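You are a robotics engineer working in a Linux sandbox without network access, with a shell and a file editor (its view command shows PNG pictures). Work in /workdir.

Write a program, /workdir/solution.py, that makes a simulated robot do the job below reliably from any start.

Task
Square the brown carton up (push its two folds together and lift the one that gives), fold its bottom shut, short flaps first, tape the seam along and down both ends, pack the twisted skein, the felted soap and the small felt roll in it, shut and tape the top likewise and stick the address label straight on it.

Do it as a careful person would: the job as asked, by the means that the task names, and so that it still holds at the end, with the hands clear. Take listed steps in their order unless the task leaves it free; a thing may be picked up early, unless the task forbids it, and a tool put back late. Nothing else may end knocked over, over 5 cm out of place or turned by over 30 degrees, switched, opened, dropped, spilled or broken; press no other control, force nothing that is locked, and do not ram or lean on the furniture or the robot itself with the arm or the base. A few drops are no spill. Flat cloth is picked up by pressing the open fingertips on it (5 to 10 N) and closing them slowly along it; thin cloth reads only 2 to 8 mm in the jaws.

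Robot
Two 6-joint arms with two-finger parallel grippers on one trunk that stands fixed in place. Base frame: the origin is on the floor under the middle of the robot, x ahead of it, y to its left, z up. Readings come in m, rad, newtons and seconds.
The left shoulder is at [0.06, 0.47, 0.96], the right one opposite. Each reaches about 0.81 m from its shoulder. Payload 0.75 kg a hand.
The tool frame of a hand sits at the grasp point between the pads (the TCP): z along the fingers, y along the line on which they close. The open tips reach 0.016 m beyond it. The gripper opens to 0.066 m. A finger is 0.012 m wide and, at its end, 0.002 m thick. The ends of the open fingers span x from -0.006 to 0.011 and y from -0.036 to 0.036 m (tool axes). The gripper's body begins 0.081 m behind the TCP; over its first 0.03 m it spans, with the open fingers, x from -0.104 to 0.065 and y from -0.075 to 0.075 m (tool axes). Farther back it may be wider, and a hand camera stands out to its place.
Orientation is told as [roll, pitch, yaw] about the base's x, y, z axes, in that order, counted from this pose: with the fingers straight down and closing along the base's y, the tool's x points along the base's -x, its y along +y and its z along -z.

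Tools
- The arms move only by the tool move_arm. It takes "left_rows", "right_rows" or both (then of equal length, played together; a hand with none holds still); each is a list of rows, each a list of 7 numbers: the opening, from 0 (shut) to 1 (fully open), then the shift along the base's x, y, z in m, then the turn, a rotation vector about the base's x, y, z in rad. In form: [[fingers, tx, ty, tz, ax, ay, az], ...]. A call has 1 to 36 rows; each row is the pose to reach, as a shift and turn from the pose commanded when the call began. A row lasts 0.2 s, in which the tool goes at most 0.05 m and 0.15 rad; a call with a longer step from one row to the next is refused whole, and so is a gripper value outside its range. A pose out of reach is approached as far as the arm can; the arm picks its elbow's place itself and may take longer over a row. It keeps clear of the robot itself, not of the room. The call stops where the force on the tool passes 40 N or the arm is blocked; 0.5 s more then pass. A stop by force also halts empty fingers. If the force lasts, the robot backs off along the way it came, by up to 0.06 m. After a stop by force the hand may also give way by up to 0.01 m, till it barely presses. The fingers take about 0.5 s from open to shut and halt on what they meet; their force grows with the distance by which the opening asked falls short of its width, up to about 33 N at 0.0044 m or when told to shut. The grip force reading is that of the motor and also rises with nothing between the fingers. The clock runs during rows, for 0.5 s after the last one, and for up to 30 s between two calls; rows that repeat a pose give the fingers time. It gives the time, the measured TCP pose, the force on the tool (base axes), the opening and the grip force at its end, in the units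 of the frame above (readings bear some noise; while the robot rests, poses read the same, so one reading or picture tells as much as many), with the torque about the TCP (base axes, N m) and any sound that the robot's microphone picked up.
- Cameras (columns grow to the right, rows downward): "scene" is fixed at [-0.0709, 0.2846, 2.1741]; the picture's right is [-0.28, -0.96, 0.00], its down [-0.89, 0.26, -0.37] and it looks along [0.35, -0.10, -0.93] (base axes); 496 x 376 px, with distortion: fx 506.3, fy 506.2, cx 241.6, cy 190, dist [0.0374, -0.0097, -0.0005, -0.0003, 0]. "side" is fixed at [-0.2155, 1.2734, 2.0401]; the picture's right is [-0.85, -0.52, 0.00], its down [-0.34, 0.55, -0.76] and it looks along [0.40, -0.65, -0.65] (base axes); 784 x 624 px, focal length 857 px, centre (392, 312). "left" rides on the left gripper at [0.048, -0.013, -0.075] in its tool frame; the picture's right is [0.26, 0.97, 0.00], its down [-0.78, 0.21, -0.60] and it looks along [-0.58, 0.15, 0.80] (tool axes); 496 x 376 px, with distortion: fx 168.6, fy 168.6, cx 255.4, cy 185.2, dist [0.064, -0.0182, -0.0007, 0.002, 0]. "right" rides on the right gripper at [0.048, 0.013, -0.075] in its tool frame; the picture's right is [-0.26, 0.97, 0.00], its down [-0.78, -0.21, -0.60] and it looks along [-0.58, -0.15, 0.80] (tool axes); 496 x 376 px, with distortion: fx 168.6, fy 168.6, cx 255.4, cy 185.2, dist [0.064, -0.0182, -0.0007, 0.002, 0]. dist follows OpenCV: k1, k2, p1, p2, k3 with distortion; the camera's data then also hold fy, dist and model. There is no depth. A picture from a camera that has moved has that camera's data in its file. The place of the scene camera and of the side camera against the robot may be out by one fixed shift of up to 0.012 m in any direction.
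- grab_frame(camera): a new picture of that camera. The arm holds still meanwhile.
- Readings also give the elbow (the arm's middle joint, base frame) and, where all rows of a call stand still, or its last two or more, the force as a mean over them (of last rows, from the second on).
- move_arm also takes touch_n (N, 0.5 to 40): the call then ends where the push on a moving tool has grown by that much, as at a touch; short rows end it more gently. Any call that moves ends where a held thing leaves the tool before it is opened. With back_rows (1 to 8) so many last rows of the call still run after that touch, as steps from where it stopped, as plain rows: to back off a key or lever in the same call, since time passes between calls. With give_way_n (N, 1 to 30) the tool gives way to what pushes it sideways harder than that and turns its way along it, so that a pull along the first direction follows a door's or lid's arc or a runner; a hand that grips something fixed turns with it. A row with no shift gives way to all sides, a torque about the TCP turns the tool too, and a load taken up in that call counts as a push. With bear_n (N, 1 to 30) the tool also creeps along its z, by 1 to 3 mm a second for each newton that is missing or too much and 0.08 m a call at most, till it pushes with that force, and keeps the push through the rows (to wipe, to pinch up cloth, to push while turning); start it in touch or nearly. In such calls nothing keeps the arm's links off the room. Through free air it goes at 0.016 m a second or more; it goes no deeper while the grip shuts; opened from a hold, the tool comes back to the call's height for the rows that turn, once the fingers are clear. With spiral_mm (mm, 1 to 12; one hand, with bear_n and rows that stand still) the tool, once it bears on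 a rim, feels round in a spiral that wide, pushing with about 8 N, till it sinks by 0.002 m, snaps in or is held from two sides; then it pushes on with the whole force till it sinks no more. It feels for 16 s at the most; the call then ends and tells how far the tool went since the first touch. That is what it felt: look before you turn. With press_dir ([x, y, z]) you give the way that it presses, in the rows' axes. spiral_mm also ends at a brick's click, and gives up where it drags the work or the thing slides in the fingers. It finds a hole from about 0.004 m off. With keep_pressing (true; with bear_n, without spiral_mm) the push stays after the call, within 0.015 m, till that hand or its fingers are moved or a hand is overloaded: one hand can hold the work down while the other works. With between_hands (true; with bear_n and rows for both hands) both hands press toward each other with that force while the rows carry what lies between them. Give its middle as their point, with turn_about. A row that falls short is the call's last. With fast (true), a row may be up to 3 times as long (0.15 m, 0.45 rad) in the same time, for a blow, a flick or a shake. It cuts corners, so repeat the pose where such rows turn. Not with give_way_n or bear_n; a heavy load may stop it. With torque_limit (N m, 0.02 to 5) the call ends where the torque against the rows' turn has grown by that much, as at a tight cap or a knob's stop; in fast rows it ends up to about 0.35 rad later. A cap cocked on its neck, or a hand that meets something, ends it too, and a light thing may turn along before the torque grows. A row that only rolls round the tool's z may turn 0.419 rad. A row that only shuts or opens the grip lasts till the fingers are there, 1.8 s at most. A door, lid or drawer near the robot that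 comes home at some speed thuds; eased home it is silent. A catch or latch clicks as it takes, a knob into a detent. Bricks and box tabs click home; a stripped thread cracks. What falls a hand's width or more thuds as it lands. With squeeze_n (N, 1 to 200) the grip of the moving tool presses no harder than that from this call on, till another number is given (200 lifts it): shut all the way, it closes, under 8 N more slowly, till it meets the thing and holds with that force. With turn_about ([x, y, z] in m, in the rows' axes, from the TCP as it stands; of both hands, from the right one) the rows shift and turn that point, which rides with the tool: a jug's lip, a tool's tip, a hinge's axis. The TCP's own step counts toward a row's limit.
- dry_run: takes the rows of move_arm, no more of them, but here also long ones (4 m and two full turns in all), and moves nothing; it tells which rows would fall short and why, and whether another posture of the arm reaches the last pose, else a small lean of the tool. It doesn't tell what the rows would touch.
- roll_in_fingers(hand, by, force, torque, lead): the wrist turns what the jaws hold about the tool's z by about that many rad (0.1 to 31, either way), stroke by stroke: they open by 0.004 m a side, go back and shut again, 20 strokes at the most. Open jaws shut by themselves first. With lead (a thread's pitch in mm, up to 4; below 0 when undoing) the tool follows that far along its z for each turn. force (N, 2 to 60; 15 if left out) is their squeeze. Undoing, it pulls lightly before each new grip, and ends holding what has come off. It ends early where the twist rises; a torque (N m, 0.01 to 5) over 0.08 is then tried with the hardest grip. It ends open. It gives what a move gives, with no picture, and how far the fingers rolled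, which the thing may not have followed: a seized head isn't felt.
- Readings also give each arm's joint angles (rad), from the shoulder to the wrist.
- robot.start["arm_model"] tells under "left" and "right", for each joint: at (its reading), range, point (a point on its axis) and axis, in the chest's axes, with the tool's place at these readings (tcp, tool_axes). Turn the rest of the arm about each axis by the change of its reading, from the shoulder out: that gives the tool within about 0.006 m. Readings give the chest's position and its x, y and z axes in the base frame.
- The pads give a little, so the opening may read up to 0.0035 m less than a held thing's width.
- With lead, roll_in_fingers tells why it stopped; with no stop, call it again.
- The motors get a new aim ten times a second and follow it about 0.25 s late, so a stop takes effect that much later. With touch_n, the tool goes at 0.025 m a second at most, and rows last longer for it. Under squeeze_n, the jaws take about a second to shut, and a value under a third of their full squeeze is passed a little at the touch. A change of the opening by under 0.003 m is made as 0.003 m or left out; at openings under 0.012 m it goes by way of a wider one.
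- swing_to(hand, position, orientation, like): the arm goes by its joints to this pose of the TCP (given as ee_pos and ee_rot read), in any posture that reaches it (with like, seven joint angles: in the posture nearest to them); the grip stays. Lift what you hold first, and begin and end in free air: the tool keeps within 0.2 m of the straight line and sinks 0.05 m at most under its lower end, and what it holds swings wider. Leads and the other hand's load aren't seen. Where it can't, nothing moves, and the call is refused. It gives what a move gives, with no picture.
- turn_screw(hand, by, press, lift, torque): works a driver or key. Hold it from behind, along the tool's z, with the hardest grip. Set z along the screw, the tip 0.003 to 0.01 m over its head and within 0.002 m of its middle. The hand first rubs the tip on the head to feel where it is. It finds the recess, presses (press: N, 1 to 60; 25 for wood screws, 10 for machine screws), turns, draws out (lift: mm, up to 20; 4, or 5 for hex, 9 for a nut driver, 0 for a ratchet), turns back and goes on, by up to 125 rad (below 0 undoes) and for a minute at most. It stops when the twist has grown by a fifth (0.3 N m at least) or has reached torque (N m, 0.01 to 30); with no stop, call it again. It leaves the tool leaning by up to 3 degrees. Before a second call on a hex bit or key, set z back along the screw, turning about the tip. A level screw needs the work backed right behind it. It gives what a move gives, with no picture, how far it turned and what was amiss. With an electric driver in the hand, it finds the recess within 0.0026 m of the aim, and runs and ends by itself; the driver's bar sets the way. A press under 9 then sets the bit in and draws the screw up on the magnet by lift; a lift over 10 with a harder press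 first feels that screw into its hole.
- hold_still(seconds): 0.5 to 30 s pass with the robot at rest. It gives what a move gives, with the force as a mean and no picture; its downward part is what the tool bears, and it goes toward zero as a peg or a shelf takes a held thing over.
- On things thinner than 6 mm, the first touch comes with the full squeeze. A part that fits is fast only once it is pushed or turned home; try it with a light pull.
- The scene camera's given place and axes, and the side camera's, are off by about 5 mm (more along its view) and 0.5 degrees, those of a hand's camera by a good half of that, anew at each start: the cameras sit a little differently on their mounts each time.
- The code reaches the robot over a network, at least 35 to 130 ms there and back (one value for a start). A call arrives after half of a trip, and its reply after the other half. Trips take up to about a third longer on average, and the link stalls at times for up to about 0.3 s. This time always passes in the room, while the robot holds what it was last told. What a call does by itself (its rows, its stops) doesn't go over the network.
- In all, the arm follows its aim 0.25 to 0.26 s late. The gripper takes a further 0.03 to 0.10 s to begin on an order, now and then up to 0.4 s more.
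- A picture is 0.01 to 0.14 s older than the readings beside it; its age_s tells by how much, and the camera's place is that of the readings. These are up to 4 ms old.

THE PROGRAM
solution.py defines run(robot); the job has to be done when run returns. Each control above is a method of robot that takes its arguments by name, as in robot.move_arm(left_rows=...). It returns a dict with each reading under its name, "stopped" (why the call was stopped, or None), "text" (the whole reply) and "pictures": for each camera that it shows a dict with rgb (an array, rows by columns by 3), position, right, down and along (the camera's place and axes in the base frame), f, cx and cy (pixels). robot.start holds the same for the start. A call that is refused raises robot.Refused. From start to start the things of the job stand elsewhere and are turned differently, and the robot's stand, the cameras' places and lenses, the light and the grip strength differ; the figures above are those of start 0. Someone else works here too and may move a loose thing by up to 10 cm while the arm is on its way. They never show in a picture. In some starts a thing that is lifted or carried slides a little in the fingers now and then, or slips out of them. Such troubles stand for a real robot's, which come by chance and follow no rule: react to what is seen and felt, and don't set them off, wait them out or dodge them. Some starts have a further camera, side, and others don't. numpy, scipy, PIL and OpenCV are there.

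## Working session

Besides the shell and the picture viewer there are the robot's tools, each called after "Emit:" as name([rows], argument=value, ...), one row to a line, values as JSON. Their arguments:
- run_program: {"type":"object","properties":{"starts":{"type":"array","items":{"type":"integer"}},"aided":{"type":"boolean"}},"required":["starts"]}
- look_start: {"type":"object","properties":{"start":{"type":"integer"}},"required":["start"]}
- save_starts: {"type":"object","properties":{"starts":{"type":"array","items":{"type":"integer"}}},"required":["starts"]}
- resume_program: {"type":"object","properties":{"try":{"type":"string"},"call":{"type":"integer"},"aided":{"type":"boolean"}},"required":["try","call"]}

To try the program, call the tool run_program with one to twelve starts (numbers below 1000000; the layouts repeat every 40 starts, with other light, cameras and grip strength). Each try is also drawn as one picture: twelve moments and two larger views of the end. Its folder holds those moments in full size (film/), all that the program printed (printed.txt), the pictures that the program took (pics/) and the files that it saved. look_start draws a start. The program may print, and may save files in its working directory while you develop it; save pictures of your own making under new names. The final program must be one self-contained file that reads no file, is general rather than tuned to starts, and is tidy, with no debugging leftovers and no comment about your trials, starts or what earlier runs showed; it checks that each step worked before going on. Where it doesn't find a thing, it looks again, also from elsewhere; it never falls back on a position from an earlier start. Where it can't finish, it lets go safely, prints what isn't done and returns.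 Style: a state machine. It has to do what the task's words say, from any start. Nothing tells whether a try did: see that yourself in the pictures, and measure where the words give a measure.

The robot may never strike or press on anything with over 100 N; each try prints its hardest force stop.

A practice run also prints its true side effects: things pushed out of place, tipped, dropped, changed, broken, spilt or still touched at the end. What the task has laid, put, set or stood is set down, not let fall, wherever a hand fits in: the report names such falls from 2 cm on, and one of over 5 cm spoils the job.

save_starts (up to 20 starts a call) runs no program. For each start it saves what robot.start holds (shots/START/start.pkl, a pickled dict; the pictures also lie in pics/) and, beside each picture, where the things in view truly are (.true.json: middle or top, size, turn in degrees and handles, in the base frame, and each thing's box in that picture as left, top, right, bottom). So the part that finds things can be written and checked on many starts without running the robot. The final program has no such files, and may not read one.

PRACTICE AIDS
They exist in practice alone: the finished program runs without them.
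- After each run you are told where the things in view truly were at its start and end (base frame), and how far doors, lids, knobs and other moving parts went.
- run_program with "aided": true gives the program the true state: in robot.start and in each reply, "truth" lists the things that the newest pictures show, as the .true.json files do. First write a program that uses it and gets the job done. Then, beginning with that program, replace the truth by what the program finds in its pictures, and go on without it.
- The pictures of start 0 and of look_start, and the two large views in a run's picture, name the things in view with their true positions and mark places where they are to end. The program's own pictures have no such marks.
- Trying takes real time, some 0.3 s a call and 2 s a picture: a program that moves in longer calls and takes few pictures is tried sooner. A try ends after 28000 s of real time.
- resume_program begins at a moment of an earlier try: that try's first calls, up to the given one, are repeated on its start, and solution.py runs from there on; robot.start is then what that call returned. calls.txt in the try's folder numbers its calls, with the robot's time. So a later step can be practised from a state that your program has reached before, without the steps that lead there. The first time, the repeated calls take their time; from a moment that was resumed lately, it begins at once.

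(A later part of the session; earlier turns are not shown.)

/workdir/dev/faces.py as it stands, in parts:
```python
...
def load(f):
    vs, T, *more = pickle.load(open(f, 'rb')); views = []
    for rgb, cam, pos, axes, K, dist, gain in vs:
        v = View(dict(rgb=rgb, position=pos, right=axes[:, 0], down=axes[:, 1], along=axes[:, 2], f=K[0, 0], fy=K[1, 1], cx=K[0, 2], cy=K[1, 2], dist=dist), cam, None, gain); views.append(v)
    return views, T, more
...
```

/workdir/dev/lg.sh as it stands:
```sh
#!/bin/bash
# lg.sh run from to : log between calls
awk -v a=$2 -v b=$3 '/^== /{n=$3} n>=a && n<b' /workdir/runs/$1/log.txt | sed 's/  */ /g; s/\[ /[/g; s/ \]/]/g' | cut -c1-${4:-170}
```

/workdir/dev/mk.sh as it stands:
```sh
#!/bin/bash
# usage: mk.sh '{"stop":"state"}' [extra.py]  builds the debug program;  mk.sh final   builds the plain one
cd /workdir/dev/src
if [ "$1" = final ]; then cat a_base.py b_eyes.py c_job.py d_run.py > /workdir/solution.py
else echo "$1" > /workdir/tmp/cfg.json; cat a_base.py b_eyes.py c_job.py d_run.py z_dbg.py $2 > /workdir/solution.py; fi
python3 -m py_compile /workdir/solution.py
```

Emit:
run_program(starts=[179,184,189,193,80,173], aided=true)

```text
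start 179: the program ran to its end; ended at 148 s after 87 calls; force stops 0; side effects: none; picture: runs/176_start179/film.png
truly, at the start (base frame, m): twisted skein middle [0.348, 0.301, 0.758], turned -75.0 degrees; brown carton inside top [0.413, 0.042, 0.813], turned -105.0 degrees; felted soap middle [0.514, 0.214, 0.756], turned -52.0 degrees; small felt roll middle [0.524, 0.399, 0.759], turned 176.0 degrees; address label middle [0.539, -0.529, 0.815], turned -100.0 degrees; brown carton back bottom flap middle [0.337, -0.082, 0.751], turned to 0.0 degrees (shut 90.0, open 0.0); brown carton back wall middle [0.421, -0.104, 0.751], turned to 178.0 degrees (shut 90.0, open 0.0); brown carton left bottom flap middle [0.386, 0.086, 0.748], turned to 0.0 degrees (shut 90.0, open 0.0); brown carton back top flap middle [0.504, -0.126, 0.751], turned to 0.0 degrees (shut 90.0, open 0.0); brown carton front bottom flap middle [0.373, 0.053, 0.742], turned to 0.0 degrees (shut 90.0, open 0.0); brown carton left wall middle [0.465, 0.065, 0.748], turned to 2.0 degrees (shut 90.0, open 0.0); brown carton front top flap middle [0.54, 0.009, 0.742], turned to 0.0 degrees (shut 90.0, open 0.0); leaflet middle [0.677, 0.23, 0.887], turned -91.0 degrees; teal tape gun middle [0.49, -0.312, 0.769], turned 4.0 degrees; brown carton left top flap middle [0.545, 0.044, 0.748], turned to 0.0 degrees (shut 90.0, open 0.0); bobbin winder plug middle [0.802, 0.26, 0.995], turned 90.0 degrees
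truly, at the end (base frame, m): brown carton middle [0.403, 0.063, 0.742], turned -95.0 degrees; twisted skein middle [0.337, 0.395, 0.758], turned -75.0 degrees; brown carton inside top [0.359, 0.067, 0.813], turned -95.0 degrees; felted soap middle [0.523, 0.279, 0.756], turned -25.0 degrees; small felt roll middle [0.524, 0.399, 0.759], turned 176.0 degrees; address label middle [0.539, -0.529, 0.815], turned -100.0 degrees; brown carton back bottom flap middle [0.316, 0.057, 0.885], turned to 0.0 degrees (shut 90.0, open 0.0); brown carton left bottom flap middle [0.329, 0.17, 0.814], turned to 0.0 degrees (shut 90.0, open 0.0); brown carton right bottom flap middle [0.312, -0.043, 0.813], turned to 0.0 degrees (shut 90.0, open 0.0); brown carton back wall middle [0.402, 0.05, 0.885], turned to 95.5 degrees (shut 90.0, open 0.0); brown carton left wall middle [0.411, 0.163, 0.814], turned to 84.5 degrees (shut 90.0, open 0.0); brown carton right wall middle [0.394, -0.05, 0.813], turned to 84.5 degrees (shut 90.0, open 0.0); brown carton back top flap middle [0.488, 0.043, 0.885], turned to 0.0 degrees (shut 90.0, open 0.0); brown carton right top flap middle [0.476, -0.056, 0.813], turned to -0.0 degrees (shut 90.0, open 0.0); brown carton front bottom flap middle [0.317, 0.07, 0.742], turned to 0.1 degrees (shut 90.0, open 0.0); brown carton left top flap middle [0.494, 0.157, 0.814], turned to -0.0 degrees (shut 90.0, open 0.0)
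truly, parts that move: brown carton back bottom flap turns from 90 (shut) to 0 (open) degrees: 0 at the start, 0 to 0 on the way, 0 at the end; brown carton back wall turns from 90 (shut) to 0 (open) degrees: 178 at the start, 45 to 178 on the way, 95.5 at the end; brown carton left bottom flap turns from 90 (shut) to 0 (open) degrees: 0 at the start, 0 to 0 on the way, 0 at the end; brown carton back top flap turns from 90 (shut) to 0 (open) degrees: 0 at the start, 0 to 0 on the way, 0 at the end; brown carton front bottom flap turns from 90 (shut) to 0 (open) degrees: 0 at the start, 0 to 0.1 on the way, 0.1 at the end; brown carton left wall turns from 90 (shut) to 0 (open) degrees: 2 at the start, 2 to 135 on the way, 84.5 at the end; brown carton front top flap turns from 90 (shut) to 0 (open) degrees: 0 at the start, 0 to 0 on the way, 0 at the end; brown carton left top flap turns from 90 (shut) to 0 (open) degrees: 0 at the start, 0 to 0 on the way, -0 at the end
survey@0 make_room@31 clear@31 make_room@44 slide@44 inspect_lying@49 make_room@53 slide@53 inspect_lying@60 make_room@64 square@64 inspect_lying@83 stand_up@87 -> stand_up

start 184: the program ran to its end; ended at 108 s after 66 calls; force stops 0; side effects: none; picture: runs/176_start184/film.png
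truly, at the start (base frame, m): brown carton middle [0.385, 0.157, 0.742], turned -98.0 degrees; twisted skein middle [0.384, 0.502, 0.758], turned -63.0 degrees; brown carton inside top [0.34, 0.163, 0.813], turned -98.0 degrees; felted soap middle [0.398, 0.342, 0.756], turned -97.0 degrees; small felt roll middle [0.476, 0.378, 0.759], turned -87.0 degrees; address label middle [0.374, -0.399, 0.815], turned -100.0 degrees; brown carton back bottom flap middle [0.28, 0.029, 0.751], turned to 0.0 degrees (shut 90.0, open 0.0); brown carton back wall middle [0.366, 0.018, 0.751], turned to 178.0 degrees (shut 90.0, open 0.0); brown carton right wall middle [0.361, -0.017, 0.744], turned to 2.0 degrees (shut 90.0, open 0.0); brown carton back top flap middle [0.451, 0.006, 0.751], turned to 0.0 degrees (shut 90.0, open 0.0); brown carton right top flap middle [0.443, -0.028, 0.744], turned to -0.0 degrees (shut 90.0, open 0.0); brown carton front bottom flap middle [0.299, 0.168, 0.742], turned to 0.0 degrees (shut 90.0, open 0.0); brown carton left bottom flap middle [0.308, 0.202, 0.748], turned to 0.0 degrees (shut 90.0, open 0.0); brown carton left wall middle [0.389, 0.191, 0.748], turned to 2.0 degrees (shut 90.0, open 0.0); teal tape gun middle [0.42, -0.183, 0.769], turned 1.0 degrees; leaflet middle [0.613, 0.321, 0.887], turned -85.0 degrees
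truly, at the end (base frame, m): brown carton middle [0.382, 0.091, 0.742], turned -98.0 degrees; twisted skein middle [0.384, 0.502, 0.758], turned -63.0 degrees; brown carton inside top [0.337, 0.097, 0.813], turned -98.0 degrees; felted soap middle [0.351, 0.366, 0.756], turned -156.0 degrees; small felt roll middle [0.476, 0.378, 0.759], turned -87.0 degrees; address label middle [0.374, -0.399, 0.815], turned -100.0 degrees; brown carton back bottom flap middle [0.294, 0.089, 0.885], turned to 0.0 degrees (shut 90.0, open 0.0); brown carton left bottom flap middle [0.314, 0.201, 0.814], turned to -0.0 degrees (shut 90.0, open 0.0); brown carton back wall middle [0.38, 0.077, 0.885], turned to 95.7 degrees (shut 90.0, open 0.0); brown carton right bottom flap middle [0.284, -0.01, 0.813], turned to -0.0 degrees (shut 90.0, open 0.0); brown carton left wall middle [0.396, 0.19, 0.814], turned to 84.3 degrees (shut 90.0, open 0.0); brown carton right wall middle [0.366, -0.022, 0.813], turned to 84.3 degrees (shut 90.0, open 0.0); brown carton back top flap middle [0.465, 0.065, 0.885], turned to 0.0 degrees (shut 90.0, open 0.0); brown carton right top flap middle [0.447, -0.034, 0.813], turned to -0.0 degrees (shut 90.0, open 0.0); brown carton front bottom flap middle [0.296, 0.103, 0.742], turned to 0.1 degrees (shut 90.0, open 0.0); brown carton left top flap middle [0.477, 0.178, 0.814], turned to 0.0 degrees (shut 90.0, open 0.0)
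truly, parts that move: brown carton back bottom flap turns from 90 (shut) to 0 (open) degrees: 0 at the start, 0 to 0 on the way, 0 at the end; brown carton back wall turns from 90 (shut) to 0 (open) degrees: 178 at the start, 45 to 178 on the way, 95.7 at the end; brown carton right wall turns from 90 (shut) to 0 (open) degrees: 2 at the start, 2 to 135 on the way, 84.3 at the end; brown carton back top flap turns from 90 (shut) to 0 (open) degrees: 0 at the start, 0 to 0 on the way, 0 at the end; brown carton right top flap turns from 90 (shut) to 0 (open) degrees: -0 at the start, -0 to -0 on the way, -0 at the end; brown carton front bottom flap turns from 90 (shut) to 0 (open) degrees: 0 at the start, 0 to 0.1 on the way, 0.1 at the end; brown carton left bottom flap turns from 90 (shut) to 0 (open) degrees: 0 at the start, 0 to 0 on the way, -0 at the end; brown carton left wall turns from 90 (shut) to 0 (open) degrees: 2 at the start, 2 to 135 on the way, 84.3 at the end
survey@0 make_room@31 clear@31 make_room@43 square@43 inspect_lying@62 stand_up@66 -> stand_up

start 189: the program ran to its end; ended at 115 s after 65 calls; force stops 0; side effects: none; picture: runs/176_start189/film.png
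truly, at the start (base frame, m): brown carton middle [0.415, 0.16, 0.742], turned -90.0 degrees; twisted skein middle [0.29, 0.398, 0.758], turned -61.0 degrees; brown carton inside top [0.37, 0.16, 0.813], turned -90.0 degrees; felted soap middle [0.423, 0.394, 0.756], turned -96.0 degrees; small felt roll middle [0.418, 0.529, 0.759], turned 55.0 degrees; address label middle [0.445, -0.36, 0.815], turned -90.0 degrees; brown carton back bottom flap middle [0.329, 0.02, 0.751], turned to 0.0 degrees (shut 90.0, open 0.0); brown carton back wall middle [0.415, 0.02, 0.751], turned to 178.0 degrees (shut 90.0, open 0.0); brown carton front bottom flap middle [0.329, 0.16, 0.742], turned to 0.0 degrees (shut 90.0, open 0.0); brown carton left bottom flap middle [0.333, 0.195, 0.748], turned to 0.0 degrees (shut 90.0, open 0.0); brown carton left wall middle [0.415, 0.195, 0.748], turned to 2.0 degrees (shut 90.0, open 0.0); brown carton back top flap middle [0.501, 0.02, 0.751], turned to 0.0 degrees (shut 90.0, open 0.0); brown carton front top flap middle [0.501, 0.16, 0.742], turned to 0.0 degrees (shut 90.0, open 0.0); brown carton left top flap middle [0.497, 0.195, 0.748], turned to 0.0 degrees (shut 90.0, open 0.0); teal tape gun middle [0.439, -0.193, 0.769], turned 6.0 degrees; leaflet middle [0.634, 0.37, 0.887], turned -90.0 degrees
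truly, at the end (base frame, m): brown carton middle [0.393, 0.088, 0.742], turned -91.0 degrees; twisted skein middle [0.29, 0.398, 0.758], turned -61.0 degrees; brown carton inside top [0.349, 0.089, 0.813], turned -91.0 degrees; felted soap middle [0.423, 0.394, 0.756], turned -96.0 degrees; small felt roll middle [0.418, 0.529, 0.759], turned 55.0 degrees; address label middle [0.445, -0.36, 0.815], turned -90.0 degrees; brown carton back bottom flap middle [0.307, 0.08, 0.885], turned to 0.0 degrees (shut 90.0, open 0.0); brown carton left bottom flap middle [0.313, 0.191, 0.814], turned to 0.0 degrees (shut 90.0, open 0.0); brown carton right bottom flap middle [0.309, -0.022, 0.813], turned to -0.0 degrees (shut 90.0, open 0.0); brown carton back wall middle [0.393, 0.078, 0.885], turned to 94.2 degrees (shut 90.0, open 0.0); brown carton left wall middle [0.396, 0.19, 0.814], turned to 85.8 degrees (shut 90.0, open 0.0); brown carton right wall middle [0.391, -0.024, 0.813], turned to 85.8 degrees (shut 90.0, open 0.0); brown carton back top flap middle [0.48, 0.076, 0.885], turned to 0.0 degrees (shut 90.0, open 0.0); brown carton left top flap middle [0.478, 0.188, 0.814], turned to 0.0 degrees (shut 90.0, open 0.0); brown carton front bottom flap middle [0.307, 0.09, 0.742], turned to 0.3 degrees (shut 90.0, open 0.0); brown carton right top flap middle [0.474, -0.025, 0.813], turned to -0.0 degrees (shut 90.0, open 0.0)
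truly, parts that move: brown carton back bottom flap turns from 90 (shut) to 0 (open) degrees: 0 at the start, 0 to 0 on the way, 0 at the end; brown carton back wall turns from 90 (shut) to 0 (open) degrees: 178 at the start, 45 to 178 on the way, 94.2 at the end; brown carton front bottom flap turns from 90 (shut) to 0 (open) degrees: 0 at the start, 0 to 0.3 on the way, 0.3 at the end; brown carton left bottom flap turns from 90 (shut) to 0 (open) degrees: 0 at the start, 0 to 0 on the way, 0 at the end; brown carton left wall turns from 90 (shut) to 0 (open) degrees: 2 at the start, 2 to 135 on the way, 85.8 at the end; brown carton back top flap turns from 90 (shut) to 0 (open) degrees: 0 at the start, 0 to 0 on the way, 0 at the end; brown carton front top flap turns from 90 (shut) to 0 (open) degrees: 0 at the start, 0 to 0.1 on the way, 0.1 at the end; brown carton left top flap turns from 90 (shut) to 0 (open) degrees: 0 at the start, 0 to 0 on the way, 0 at the end
survey@0 make_room@32 slide@32 inspect_lying@38 make_room@42 square@42 inspect_lying@61 stand_up@65 -> stand_up

start 193: the program ran to its end; ended at 261 s after 164 calls; force stops 0; side effects: none; picture: runs/176_start193/film.png
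truly, at the start (base frame, m): brown carton middle [0.393, -0.018, 0.742], turned -67.0 degrees; twisted skein middle [0.303, 0.208, 0.758], turned -90.0 degrees; brown carton inside top [0.352, -0.035, 0.813], turned -67.0 degrees; felted soap middle [0.377, 0.339, 0.756], turned -104.0 degrees; small felt roll middle [0.436, 0.226, 0.759], turned -167.0 degrees; address label middle [0.371, -0.537, 0.815], turned -56.0 degrees; brown carton back bottom flap middle [0.367, -0.181, 0.751], turned to 0.0 degrees (shut 90.0, open 0.0); brown carton back wall middle [0.447, -0.148, 0.751], turned to 178.0 degrees (shut 90.0, open 0.0); leaflet middle [0.616, 0.226, 0.887], turned -86.0 degrees; teal tape gun middle [0.446, -0.336, 0.769], turned 7.0 degrees; brown carton front bottom flap middle [0.313, -0.051, 0.742], turned to 0.0 degrees (shut 90.0, open 0.0); brown carton back top flap middle [0.526, -0.114, 0.751], turned to 0.0 degrees (shut 90.0, open 0.0); brown carton left top flap middle [0.456, 0.046, 0.748], turned to 0.0 degrees (shut 90.0, open 0.0); brown carton left wall middle [0.38, 0.014, 0.748], turned to 2.0 degrees (shut 90.0, open 0.0); brown carton left bottom flap middle [0.303, -0.018, 0.748], turned to 0.0 degrees (shut 90.0, open 0.0); brown carton front top flap middle [0.473, 0.015, 0.742], turned to 0.0 degrees (shut 90.0, open 0.0)
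truly, at the end (base frame, m): brown carton middle [0.406, 0.075, 0.742], turned -83.0 degrees; twisted skein middle [0.467, 0.393, 0.758], turned 156.0 degrees; brown carton inside top [0.362, 0.069, 0.813], turned -83.0 degrees; felted soap middle [0.377, 0.339, 0.756], turned -104.0 degrees; small felt roll middle [0.468, 0.287, 0.759], turned -154.0 degrees; address label middle [0.371, -0.537, 0.815], turned -56.0 degrees; brown carton back bottom flap middle [0.322, 0.054, 0.885], turned to 0.0 degrees (shut 90.0, open 0.0); brown carton left bottom flap middle [0.311, 0.165, 0.814], turned to 0.0 degrees (shut 90.0, open 0.0); brown carton back wall middle [0.407, 0.065, 0.885], turned to 94.2 degrees (shut 90.0, open 0.0); brown carton right bottom flap middle [0.338, -0.046, 0.813], turned to 0.0 degrees (shut 90.0, open 0.0); brown carton left wall middle [0.393, 0.176, 0.814], turned to 85.8 degrees (shut 90.0, open 0.0); brown carton right wall middle [0.42, -0.036, 0.813], turned to 85.8 degrees (shut 90.0, open 0.0); brown carton back top flap middle [0.493, 0.076, 0.885], turned to 0.0 degrees (shut 90.0, open 0.0); brown carton left top flap middle [0.475, 0.186, 0.814], turned to 0.0 degrees (shut 90.0, open 0.0); brown carton front bottom flap middle [0.32, 0.064, 0.742], turned to 0.1 degrees (shut 90.0, open 0.0); brown carton right top flap middle [0.502, -0.026, 0.813], turned to -0.0 degrees (shut 90.0, open 0.0)
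truly, parts that move: brown carton back bottom flap turns from 90 (shut) to 0 (open) degrees: 0 at the start, 0 to 0 on the way, 0 at the end; brown carton back wall turns from 90 (shut) to 0 (open) degrees: 178 at the start, 45 to 178 on the way, 94.2 at the end; brown carton front bottom flap turns from 90 (shut) to 0 (open) degrees: 0 at the start, 0 to 0.1 on the way, 0.1 at the end; brown carton back top flap turns from 90 (shut) to 0 (open) degrees: 0 at the start, 0 to 0 on the way, 0 at the end; brown carton left top flap turns from 90 (shut) to 0 (open) degrees: 0 at the start, 0 to 0 on the way, 0 at the end; brown carton left wall turns from 90 (shut) to 0 (open) degrees: 2 at the start, 2 to 135 on the way, 85.8 at the end; brown carton left bottom flap turns from 90 (shut) to 0 (open) degrees: 0 at the start, 0 to 0 on the way, 0 at the end; brown carton front top flap turns from 90 (shut) to 0 (open) degrees: 0 at the start, 0 to 0.1 on the way, 0.1 at the end
  STOP 101 in row 8 (right hand): the arm was blocked (hand on something outside); the comman
square: stopped in row 8 (right hand): the arm was blocked (hand on something outside); the commanded pose is now the measured one
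  STOP 122 in row 8 (right hand): the arm was blocked (hand on something outside); the comman
square: stopped in row 8 (right hand): the arm was blocked (hand on something outside); the commanded pose is now the measured one
survey@0 make_room@31 clear@31 make_room@43 clear@43 make_room@55 slide@55 inspect_lying@62 make_room@66 square@66 inspect_lying@84 make_room@88 square@88 recover@101 inspect_lying@105 make_room@109 square@109 recover@122 inspect_lying@126 make_room@130 slide@130 inspect_lying@137 make_room@141 square@141 inspect_lying@160 stand_up@164 -> stand_up

start 80: the program ran to its end; ended at 120 s after 65 calls; force stops 0; side effects: none; picture: runs/176_start80/film.png
truly, at the start (base frame, m): brown carton middle [0.495, 0.122, 0.742], turned -85.0 degrees; twisted skein middle [0.518, 0.535, 0.758], turned 175.0 degrees; brown carton inside top [0.451, 0.119, 0.813], turned -85.0 degrees; felted soap middle [0.387, 0.399, 0.756], turned 102.0 degrees; small felt roll middle [0.475, 0.335, 0.759], turned -74.0 degrees; address label middle [0.499, -0.385, 0.815], turned -81.0 degrees; brown carton back bottom flap middle [0.421, -0.024, 0.751], turned to 0.0 degrees (shut 90.0, open 0.0); leaflet middle [0.71, 0.42, 0.887], turned -88.0 degrees; brown carton front bottom flap middle [0.409, 0.115, 0.742], turned to 0.0 degrees (shut 90.0, open 0.0); brown carton left wall middle [0.492, 0.157, 0.748], turned to 2.0 degrees (shut 90.0, open 0.0); brown carton back wall middle [0.507, -0.017, 0.751], turned to 178.0 degrees (shut 90.0, open 0.0); brown carton left bottom flap middle [0.41, 0.15, 0.748], turned to 0.0 degrees (shut 90.0, open 0.0); brown carton left top flap middle [0.574, 0.164, 0.748], turned to 0.0 degrees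 (shut 90.0, open 0.0); brown carton front top flap middle [0.581, 0.13, 0.742], turned to 0.0 degrees (shut 90.0, open 0.0); teal tape gun middle [0.531, -0.195, 0.769], turned -3.0 degrees; brown carton back top flap middle [0.593, -0.01, 0.751], turned to 0.0 degrees (shut 90.0, open 0.0)
truly, at the end (base frame, m): brown carton middle [0.429, 0.091, 0.742], turned -84.0 degrees; twisted skein middle [0.518, 0.535, 0.758], turned 175.0 degrees; brown carton inside top [0.385, 0.086, 0.813], turned -84.0 degrees; felted soap middle [0.387, 0.399, 0.756], turned 102.0 degrees; small felt roll middle [0.475, 0.335, 0.759], turned -74.0 degrees; address label middle [0.499, -0.385, 0.815], turned -81.0 degrees; brown carton back bottom flap middle [0.344, 0.074, 0.885], turned to 0.0 degrees (shut 90.0, open 0.0); brown carton left bottom flap middle [0.336, 0.185, 0.814], turned to -0.0 degrees (shut 90.0, open 0.0); brown carton back wall middle [0.43, 0.083, 0.885], turned to 93.3 degrees (shut 90.0, open 0.0); brown carton right bottom flap middle [0.359, -0.028, 0.813], turned to -0.0 degrees (shut 90.0, open 0.0); brown carton left wall middle [0.418, 0.194, 0.814], turned to 86.7 degrees (shut 90.0, open 0.0); brown carton right wall middle [0.441, -0.019, 0.813], turned to 86.7 degrees (shut 90.0, open 0.0); brown carton back top flap middle [0.516, 0.093, 0.885], turned to 0.0 degrees (shut 90.0, open 0.0); brown carton left top flap middle [0.5, 0.202, 0.814], turned to -0.0 degrees (shut 90.0, open 0.0); brown carton front bottom flap middle [0.343, 0.082, 0.742], turned to 0.0 degrees (shut 90.0, open 0.0); brown carton right top flap middle [0.523, -0.01, 0.813], turned to -0.0 degrees (shut 90.0, open 0.0)
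truly, parts that move: brown carton back bottom flap turns from 90 (shut) to 0 (open) degrees: 0 at the start, 0 to 0 on the way, 0 at the end; brown carton front bottom flap turns from 90 (shut) to 0 (open) degrees: 0 at the start, 0 to 0 on the way, 0 at the end; brown carton left wall turns from 90 (shut) to 0 (open) degrees: 2 at the start, 2 to 135 on the way, 86.7 at the end; brown carton back wall turns from 90 (shut) to 0 (open) degrees: 178 at the start, 45 to 178 on the way, 93.3 at the end; brown carton left bottom flap turns from 90 (shut) to 0 (open) degrees: 0 at the start, 0 to 0 on the way, -0 at the end; brown carton left top flap turns from 90 (shut) to 0 (open) degrees: 0 at the start, 0 to 0 on the way, -0 at the end; brown carton front top flap turns from 90 (shut) to 0 (open) degrees: 0 at the start, 0 to 0 on the way, 0 at the end; brown carton back top flap turns from 90 (shut) to 0 (open) degrees: 0 at the start, 0 to 0 on the way, 0 at the end
survey@0 make_room@31 slide@31 inspect_lying@37 make_room@41 square@41 inspect_lying@61 stand_up@65 -> stand_up

start 173: the program ran to its end; ended at 117 s after 64 calls; force stops 0; side effects: none; picture: runs/176_start173/film.png
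truly, at the start (base frame, m): brown carton middle [0.443, 0.173, 0.742], turned -70.0 degrees; twisted skein middle [0.484, 0.596, 0.758], turned 59.0 degrees; brown carton inside top [0.401, 0.158, 0.813], turned -70.0 degrees; felted soap middle [0.47, 0.378, 0.756], turned 27.0 degrees; small felt roll middle [0.594, 0.383, 0.759], turned -94.0 degrees; address label middle [0.596, -0.326, 0.815], turned -115.0 degrees; brown carton back bottom flap middle [0.411, 0.012, 0.751], turned to 0.0 degrees (shut 90.0, open 0.0); brown carton front bottom flap middle [0.362, 0.143, 0.742], turned to 0.0 degrees (shut 90.0, open 0.0); brown carton left bottom flap middle [0.353, 0.177, 0.748], turned to 0.0 degrees (shut 90.0, open 0.0); brown carton back wall middle [0.492, 0.042, 0.751], turned to 178.0 degrees (shut 90.0, open 0.0); brown carton left wall middle [0.431, 0.206, 0.748], turned to 2.0 degrees (shut 90.0, open 0.0); brown carton back top flap middle [0.573, 0.072, 0.751], turned to 0.0 degrees (shut 90.0, open 0.0); brown carton front top flap middle [0.524, 0.203, 0.742], turned to 0.0 degrees (shut 90.0, open 0.0); brown carton left top flap middle [0.508, 0.235, 0.748], turned to 0.0 degrees (shut 90.0, open 0.0); teal tape gun middle [0.591, -0.128, 0.769], turned 9.0 degrees; leaflet middle [0.717, 0.388, 0.887], turned -86.0 degrees
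truly, at the end (base frame, m): brown carton middle [0.435, 0.1, 0.742], turned -77.0 degrees; twisted skein middle [0.484, 0.596, 0.758], turned 59.0 degrees; brown carton inside top [0.392, 0.089, 0.813], turned -77.0 degrees; felted soap middle [0.47, 0.378, 0.756], turned 27.0 degrees; small felt roll middle [0.594, 0.383, 0.759], turned -94.0 degrees; address label middle [0.596, -0.326, 0.815], turned -115.0 degrees; brown carton back bottom flap middle [0.353, 0.072, 0.885], turned to 0.0 degrees (shut 90.0, open 0.0); brown carton left bottom flap middle [0.331, 0.181, 0.814], turned to 0.0 degrees (shut 90.0, open 0.0); brown carton back wall middle [0.437, 0.092, 0.885], turned to 93.1 degrees (shut 90.0, open 0.0); brown carton left wall middle [0.411, 0.2, 0.814], turned to 86.9 degrees (shut 90.0, open 0.0); brown carton right bottom flap middle [0.381, -0.027, 0.813], turned to -0.0 degrees (shut 90.0, open 0.0); brown carton back top flap middle [0.521, 0.112, 0.885], turned to 0.0 degrees (shut 90.0, open 0.0); brown carton left top flap middle [0.491, 0.219, 0.814], turned to -0.0 degrees (shut 90.0, open 0.0); brown carton right wall middle [0.461, -0.008, 0.814], turned to 86.9 degrees (shut 90.0, open 0.0); brown carton front bottom flap middle [0.351, 0.08, 0.742], turned to 0.1 degrees (shut 90.0, open 0.0); brown carton right top flap middle [0.541, 0.011, 0.813], turned to -0.0 degrees (shut 90.0, open 0.0)
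truly, parts that move: brown carton back bottom flap turns from 90 (shut) to 0 (open) degrees: 0 at the start, 0 to 0 on the way, 0 at the end; brown carton front bottom flap turns from 90 (shut) to 0 (open) degrees: 0 at the start, 0 to 0.1 on the way, 0.1 at the end; brown carton left bottom flap turns from 90 (shut) to 0 (open) degrees: 0 at the start, 0 to 0 on the way, 0 at the end; brown carton back wall turns from 90 (shut) to 0 (open) degrees: 178 at the start, 45 to 178 on the way, 93.1 at the end; brown carton left wall turns from 90 (shut) to 0 (open) degrees: 2 at the start, 2 to 135 on the way, 86.9 at the end; brown carton back top flap turns from 90 (shut) to 0 (open) degrees: 0 at the start, 0 to 0 on the way, 0 at the end; brown carton front top flap turns from 90 (shut) to 0 (open) degrees: 0 at the start, 0 to 0 on the way, 0 at the end; brown carton left top flap turns from 90 (shut) to 0 (open) degrees: 0 at the start, 0 to 0 on the way, -0 at the end
  choose right [0.17, 48.085, 12.0] [ 0.8  1.1  0.6  0.   1.3 -0. ] 3.51
  REACH square:1582 right short 0.013 to [ 0.454 -0.044  0.892] q [ 0.82  0.97  0.58  0.    1.6  -1.02]
  REACH square:1584 right short 0.024 to [0.433 0.063 0.83 ] q [ 0.88  1.01  0.75  0.29  1.03 -1.06]
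survey@0 make_room@31 slide@31 inspect_lying@37 make_room@41 square@41 inspect_lying@60 stand_up@64 -> stand_up
```

```bash
cd /workdir && python3 dev/sq2.py 176 > /dev/null; python3 -c "
import pickle
for r in pickle.load(open('tmp/sq.pkl','rb')): print(*r[:20])"
```

```text
ok 176_173 1 -74 16 72 30 L -3 1 R 1 5 4 Fz -1.0 Fe 12 span 352
ok 176_179 1 -95 19 40 51 L -5 -2 R 1 6 6 Fz -2.0 Fe 16 span 349
ok 176_184 1 -98 19 39 45 L -4 -2 R -1 4 5 Fz 0.0 Fe 16 span 351
ok 176_189 1 -90 19 49 40 L -3 0 R -1 4 4 Fz 0.0 Fe 24 span 350
SLIP 176_193 1 -77 19 62 38 L -4 0 R -1 4 4 Fz 1.0 Fe 18 span 349
BLOCK 176_193 2 -77 22 71 44 L -4 0 R -3 1 2 Fz 1.0 Fe 1 span 350
BLOCK 176_193 3 -76 22 72 44 L -4 0 R -2 2 2 Fz 1.0 Fe 2 span 350
ok 176_193 4 -83 24 72 51 L -4 -1 R -2 2 2 Fz 3.0 Fe 23 span 349
ok 176_80 1 -84 19 64 44 L -3 1 R 0 4 4 Fz 1.0 Fe 22 span 350
```

```bash
cd /workdir && dev/lg.sh 176_start193 66 85 190 | cut -c1-190
```

```text
== make_room 66
== square 66
 [67 113s travel:558] l [0.366 0.167 0.83] e[0 0 0] r1 F[-6 4 0] w0.0659 r [0.457 -0.219 0.829] e[2 0 -1] r0 F[-7 -3 1] w0.066
 flat [0.394 0.041 -77.111] 0.83 ([0.398, 0.041, 0.742], -76.0)
 flat [0.395 0.04 -77.172] 0.83 ([0.398, 0.041, 0.742], -76.0)
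 [71 115s square:1563] l [0.367 0.168 0.754] e[1 1 -1] r0 F[1 -1 2] w0.0399 r [0.458 -0.219 0.756] e[3 -1 1] r0 F[1 0 3] w0.0
 [72 116s settle:438] r [0.451 -0.217 0.751] e[-4 1 -4] r0 F[8 4 -3] w0.0
 [73 116s settle:438] r [0.454 -0.218 0.755] e[-1 1 0] r0 F[-1 1 -4] w0.0
 [74 118s square:1565] l [0.367 0.167 0.736] e[0 0 2] r0 F[-2 2 10] w0.04 r [0.459 -0.216 0.739] e[3 2 5] r1 F[0 0 2] w0.0
 [75 119s square:1568] l [0.366 0.168 0.737] e[-1 1 -2] r0 F[5 -3 -6] w0.0399 r [0.456 -0.218 0.743] e[1 1 0] r0 F[4 2 -5] w0.0
 [76 120s creep:444] l [0.368 0.163 0.74] e[0 0 1] r0 F[-4 5 2] w0.0399 r [0.455 -0.214 0.743] e[0 0 0] r0 F[1 0 -2] w0.0
 [77 121s creep:444] l [0.368 0.159 0.739] e[-1 0 1] r0 F[-4 4 2] w0.0399 r [0.452 -0.211 0.743] e[-1 -1 0] r0 F[-4 -2 0] w0.0
 [78 122s creep:444] l [0.369 0.154 0.738] e[0 0 0] r0 F[-4 5 2] w0.0399 r [0.452 -0.205 0.745] e[0 0 2] r0 F[-6 -5 1] w0.0
 [79 123s creep:444] l [0.371 0.15 0.738] e[0 0 0] r0 F[-6 5 2] w0.0399 r [0.452 -0.202 0.744] e[1 0 1] r0 F[-5 -3 2] w0.0
 [80 124s square:1570] l [0.37 0.145 0.739] e[-1 -2 1] r0 F[-6 6 2] w0.04 r [0.449 -0.196 0.744] e[-1 3 1] r1 F[-4 -4 2] w0.0
 [81 126s square:1572] l [0.371 0.144 0.74] e[1 -1 1] r1 F[-10 24 2] w0.04 r [0.451 -0.196 0.744] e[1 0 0] r1 F[3 -18 1] w0.0
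 [82 130s square:1574] l [0.365 0.127 0.744] e[-5 -18 4] r2 F[6 -5 -4] w0.0399 r [0.425 -0.148 0.814] e[-20 29 0] r3 F[1 0 -5] w0.0
 [83 132s square:1576] l [0.366 0.133 0.744] e[-4 -12 5] r2 F[-6 5 2] w0.0399 r [0.436 -0.175 0.756] e[-13 20 2] r2 F[1 1 3] w0.0
 [84 134s square:1577] l [0.355 0.173 0.832] e[-2 0 -3] r1 F[2 -4 -3] w0.0399 r [0.444 -0.214 0.843] e[-1 0 -2] r0 F[0 1 -4] w0.0
== inspect_lying 84
 [85 138s travel:558] l [0.302 0.129 0.909] e[1 1 1] r0 F[4 -6 0] w0.0659 r [0.301 -0.186 0.908] e[0 -1 0] r0 F[4 4 -1] w0.0657
 flat [0.396 0.028 -77.007] 0.83 ([0.4, 0.028, 0.742], -76.0)
 flat [0.397 0.03 -76.511] 0.81 ([0.4, 0.028, 0.742], -76.0)
```

```bash
cd /workdir && dev/mk.sh '{"max":8,"lines":2}'
```

```text
(no output)
```

Emit:
run_program(starts=[197,198,199,200,201,202,203,204,205,226], aided=true)

```text
start 197: the program ran to its end; ended at 947 s after 549 calls; force stops 0; side effects: none; picture: runs/177_start197/film.png
truly, at the start (base frame, m): twisted skein middle [0.38, 0.365, 0.758], turned -71.0 degrees; brown carton inside top [0.448, -0.002, 0.813], turned -97.0 degrees; felted soap middle [0.579, 0.317, 0.756], turned -58.0 degrees; small felt roll middle [0.511, 0.186, 0.759], turned -50.0 degrees; address label middle [0.489, -0.518, 0.815], turned -113.0 degrees; brown carton back bottom flap middle [0.389, -0.136, 0.751], turned to 0.0 degrees (shut 90.0, open 0.0); brown carton left bottom flap middle [0.415, 0.038, 0.748], turned to 0.0 degrees (shut 90.0, open 0.0); brown carton right bottom flap middle [0.389, -0.171, 0.744], turned to -0.0 degrees (shut 90.0, open 0.0); brown carton left wall middle [0.496, 0.027, 0.748], turned to 2.0 degrees (shut 90.0, open 0.0); brown carton front bottom flap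 middle [0.406, 0.003, 0.742], turned to 0.0 degrees (shut 90.0, open 0.0); brown carton back wall middle [0.475, -0.146, 0.751], turned to 178.0 degrees (shut 90.0, open 0.0); brown carton right wall middle [0.47, -0.181, 0.744], turned to 2.0 degrees (shut 90.0, open 0.0); leaflet middle [0.717, 0.164, 0.887], turned -85.0 degrees; brown carton left top flap middle [0.578, 0.017, 0.748], turned to 0.0 degrees (shut 90.0, open 0.0); brown carton back top flap middle [0.56, -0.157, 0.751], turned to 0.0 degrees (shut 90.0, open 0.0); brown carton right top flap middle [0.552, -0.191, 0.744], turned to -0.0 degrees (shut 90.0, open 0.0)
truly, at the end (base frame, m): brown carton middle [0.382, -0.064, 0.792], turned 149.0 degrees; twisted skein middle [0.37, -0.029, 0.766], turned -33.0 degrees; brown carton inside top [0.419, -0.002, 0.748], turned 149.0 degrees; felted soap middle [0.416, 0.036, 0.762], turned -31.0 degrees; small felt roll middle [0.388, 0.002, 0.784], turned -32.0 degrees; address label middle [0.403, -0.017, 0.845], turned -121.0 degrees; brown carton right top flap middle [0.357, 0.036, 0.839], turned to 89.9 degrees (shut 90.0, open 0.0); brown carton front top flap middle [0.401, -0.033, 0.843], turned to 90.2 degrees (shut 90.0, open 0.0); brown carton back top flap middle [0.434, 0.031, 0.843], turned to 90.3 degrees (shut 90.0, open 0.0); brown carton left top flap middle [0.478, -0.038, 0.839], turned to 90.0 degrees (shut 90.0, open 0.0); brown carton right wall middle [0.326, 0.053, 0.792], turned to 88.4 degrees (shut 90.0, open 0.0); brown carton back wall middle [0.453, 0.061, 0.792], turned to 91.6 degrees (shut 90.0, open 0.0); brown carton left wall middle [0.509, -0.056, 0.792], turned to 88.4 degrees (shut 90.0, open 0.0); brown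 carton right bottom flap middle [0.357, 0.036, 0.745], turned to 89.7 degrees (shut 90.0, open 0.0); brown carton front bottom flap middle [0.401, -0.033, 0.742], turned to 90.0 degrees (shut 90.0, open 0.0); brown carton back bottom flap middle [0.434, 0.031, 0.742], turned to 90.0 degrees (shut 90.0, open 0.0)
truly, parts that move: brown carton back bottom flap turns from 90 (shut) to 0 (open) degrees: 0 at the start, 0 to 90.4 on the way, 90 at the end; brown carton left bottom flap turns from 90 (shut) to 0 (open) degrees: 0 at the start, -2 to 105.8 on the way, 89.7 at the end; brown carton right bottom flap turns from 90 (shut) to 0 (open) degrees: -0 at the start, -0.6 to 172 on the way, 89.7 at the end; brown carton left wall turns from 90 (shut) to 0 (open) degrees: 2 at the start, 2 to 135 on the way, 88.4 at the end; brown carton front bottom flap turns from 90 (shut) to 0 (open) degrees: 0 at the start, -4.4 to 90.4 on the way, 90 at the end; brown carton back wall turns from 90 (shut) to 0 (open) degrees: 178 at the start, 45 to 178 on the way, 91.6 at the end; brown carton right wall turns from 90 (shut) to 0 (open) degrees: 2 at the start, 2 to 135 on the way, 88.4 at the end; brown carton left top flap turns from 90 (shut) to 0 (open) degrees: 0 at the start, -2.2 to 158.1 on the way, 90 at the end
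  FIT 237 on  0.403 0.043 -2 sh0 q0.81 -5,4,1@3/-0 -5,-0,-1@3/1 ? -6,-1,2@8/7
survey@0 make_room@31 clear@31 make_room@43 slide@43 inspect_lying@50 make_room@54 square@54 inspect_lying@73 stand_up@77 short@91 crease_far@110 near@124 right@147 left@153 take_gun@160 right_gun@168 tape@173 put_gun@210 check_tape@215 tip_over@223 set_upright@237 spread@251 pick@264 stow@278 pick@290 stow@305 pick@318 stow@333 pick@345 gather@351 short@363 crease_far@388 near@400 right@423 left@429 take_gun@436 right_gun@444 tape@449 put_gun@486 check_tape@491 take_label@502 stick_label@516 press_label@536 -> done

start 198: the program ran to its end; ended at 959 s after 552 calls; force stops 0; side effects: none; picture: runs/177_start198/film.png
truly, at the start (base frame, m): twisted skein middle [0.37, 0.251, 0.758], turned -96.0 degrees; brown carton inside top [0.433, 0.034, 0.813], turned -120.0 degrees; felted soap middle [0.523, 0.261, 0.756], turned -68.0 degrees; small felt roll middle [0.5, 0.39, 0.759], turned 22.0 degrees; address label middle [0.51, -0.548, 0.815], turned -104.0 degrees; brown carton left bottom flap middle [0.418, 0.084, 0.748], turned to 0.0 degrees (shut 90.0, open 0.0); brown carton back bottom flap middle [0.327, -0.066, 0.751], turned to 0.0 degrees (shut 90.0, open 0.0); leaflet middle [0.684, 0.227, 0.887], turned -89.0 degrees; brown carton front bottom flap middle [0.397, 0.055, 0.742], turned to 0.0 degrees (shut 90.0, open 0.0); brown carton back wall middle [0.401, -0.109, 0.751], turned to 178.0 degrees (shut 90.0, open 0.0); brown carton right wall middle [0.384, -0.14, 0.744], turned to 2.0 degrees (shut 90.0, open 0.0); brown carton left wall middle [0.489, 0.042, 0.748], turned to 2.0 degrees (shut 90.0, open 0.0); brown carton back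 top flap middle [0.476, -0.153, 0.751], turned to 0.0 degrees (shut 90.0, open 0.0); brown carton right top flap middle [0.455, -0.181, 0.744], turned to -0.0 degrees (shut 90.0, open 0.0); brown carton left top flap middle [0.561, 0.001, 0.748], turned to 0.0 degrees (shut 90.0, open 0.0); brown carton front top flap middle [0.546, -0.032, 0.742], turned to 0.0 degrees (shut 90.0, open 0.0)
truly, at the end (base frame, m): brown carton middle [0.358, -0.051, 0.792], turned 153.0 degrees; twisted skein middle [0.342, -0.018, 0.766], turned -26.0 degrees; brown carton inside top [0.391, 0.012, 0.748], turned 153.0 degrees; felted soap middle [0.384, 0.054, 0.762], turned -31.0 degrees; small felt roll middle [0.352, 0.019, 0.779], turned 153.0 degrees; address label middle [0.369, -0.004, 0.845], turned -119.0 degrees; brown carton right top flap middle [0.325, 0.048, 0.839], turned to 90.0 degrees (shut 90.0, open 0.0); brown carton front top flap middle [0.374, -0.02, 0.843], turned to 90.3 degrees (shut 90.0, open 0.0); brown carton back top flap middle [0.402, 0.047, 0.843], turned to 90.3 degrees (shut 90.0, open 0.0); brown carton left top flap middle [0.45, -0.02, 0.838], turned to 91.4 degrees (shut 90.0, open 0.0); brown carton right wall middle [0.293, 0.063, 0.792], turned to 87.2 degrees (shut 90.0, open 0.0); brown carton back wall middle [0.418, 0.079, 0.792], turned to 92.8 degrees (shut 90.0, open 0.0); brown carton left wall middle [0.483, -0.035, 0.792], turned to 87.2 degrees (shut 90.0, open 0.0); brown carton front bottom flap middle [0.374, -0.02, 0.742], turned to 90.0 degrees (shut 90.0, open 0.0); brown carton back bottom flap middle [0.402, 0.047, 0.742], turned to 90.0 degrees (shut 90.0, open 0.0); brown carton left bottom flap middle [0.45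, -0.02, 0.745], turned to 89.7 degrees (shut 90.0, open 0.0)
truly, parts that move: brown carton left bottom flap turns from 90 (shut) to 0 (open) degrees: 0 at the start, -2.3 to 104.8 on the way, 89.7 at the end; brown carton back bottom flap turns from 90 (shut) to 0 (open) degrees: 0 at the start, 0 to 90.4 on the way, 90 at the end; brown carton front bottom flap turns from 90 (shut) to 0 (open) degrees: 0 at the start, -4.5 to 90.7 on the way, 90 at the end; brown carton back wall turns from 90 (shut) to 0 (open) degrees: 178 at the start, 45 to 178 on the way, 92.8 at the end; brown carton right wall turns from 90 (shut) to 0 (open) degrees: 2 at the start, 2 to 135 on the way, 87.2 at the end; brown carton left wall turns from 90 (shut) to 0 (open) degrees: 2 at the start, 2 to 135 on the way, 87.2 at the end; brown carton back top flap turns from 90 (shut) to 0 (open) degrees: 0 at the start, -37.6 to 90.4 on the way, 90.3 at the end; brown carton right top flap turns from 90 (shut) to 0 (open) degrees: -0 at the start, -1.5 to 104.1 on the way, 90 at the end
survey@0 make_room@31 clear@31 make_room@43 slide@43 inspect_lying@50 make_room@54 square@54 inspect_lying@73 stand_up@77 short@91 crease_far@110 near@123 right@146 left@152 take_gun@159 right_gun@167 tape@171 put_gun@210 check_tape@215 tip_over@223 set_upright@237 spread@251 pick@264 stow@278 pick@290 stow@306 pick@319 stow@335 pick@347 gather@353 short@365 crease_far@390 near@403 right@426 left@432 take_gun@439 right_gun@447 tape@450 put_gun@489 check_tape@494 take_label@505 stick_label@519 press_label@539 -> done

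start 199: the program ran to its end; ended at 988 s after 571 calls; force stops 0; side effects: none; picture: runs/177_start199/film.png
truly, at the start (base frame, m): brown carton middle [0.406, 0.053, 0.742], turned -56.0 degrees; twisted skein middle [0.296, 0.317, 0.758], turned -104.0 degrees; brown carton inside top [0.368, 0.028, 0.813], turned -56.0 degrees; felted soap middle [0.416, 0.236, 0.756], turned -125.0 degrees; small felt roll middle [0.421, 0.444, 0.759], turned 57.0 degrees; address label middle [0.359, -0.468, 0.815], turned -77.0 degrees; brown carton front bottom flap middle [0.334, 0.005, 0.742], turned to 0.0 degrees (shut 90.0, open 0.0); brown carton back bottom flap middle [0.411, -0.111, 0.751], turned to 0.0 degrees (shut 90.0, open 0.0); brown carton left bottom flap middle [0.317, 0.037, 0.748], turned to 0.0 degrees (shut 90.0, open 0.0); brown carton left wall middle [0.386, 0.082, 0.748], turned to 2.0 degrees (shut 90.0, open 0.0); brown carton back wall middle [0.483, -0.064, 0.751], turned to 178.0 degrees (shut 90.0, open 0.0); brown carton front top flap middle [0.477, 0.101, 0.742], turned to 0.0 degrees (shut 90.0, open 0.0); brown carton left top flap middle [0.455, 0.128, 0.748], turned to 0.0 degrees (shut 90.0, open 0.0); brown carton back top flap middle [0.555, -0.016, 0.751], turned to 0.0 degrees (shut 90.0, open 0.0); leaflet middle [0.63, 0.286, 0.887], turned -88.0 degrees; teal tape gun middle [0.51, -0.267, 0.769], turned 10.0 degrees
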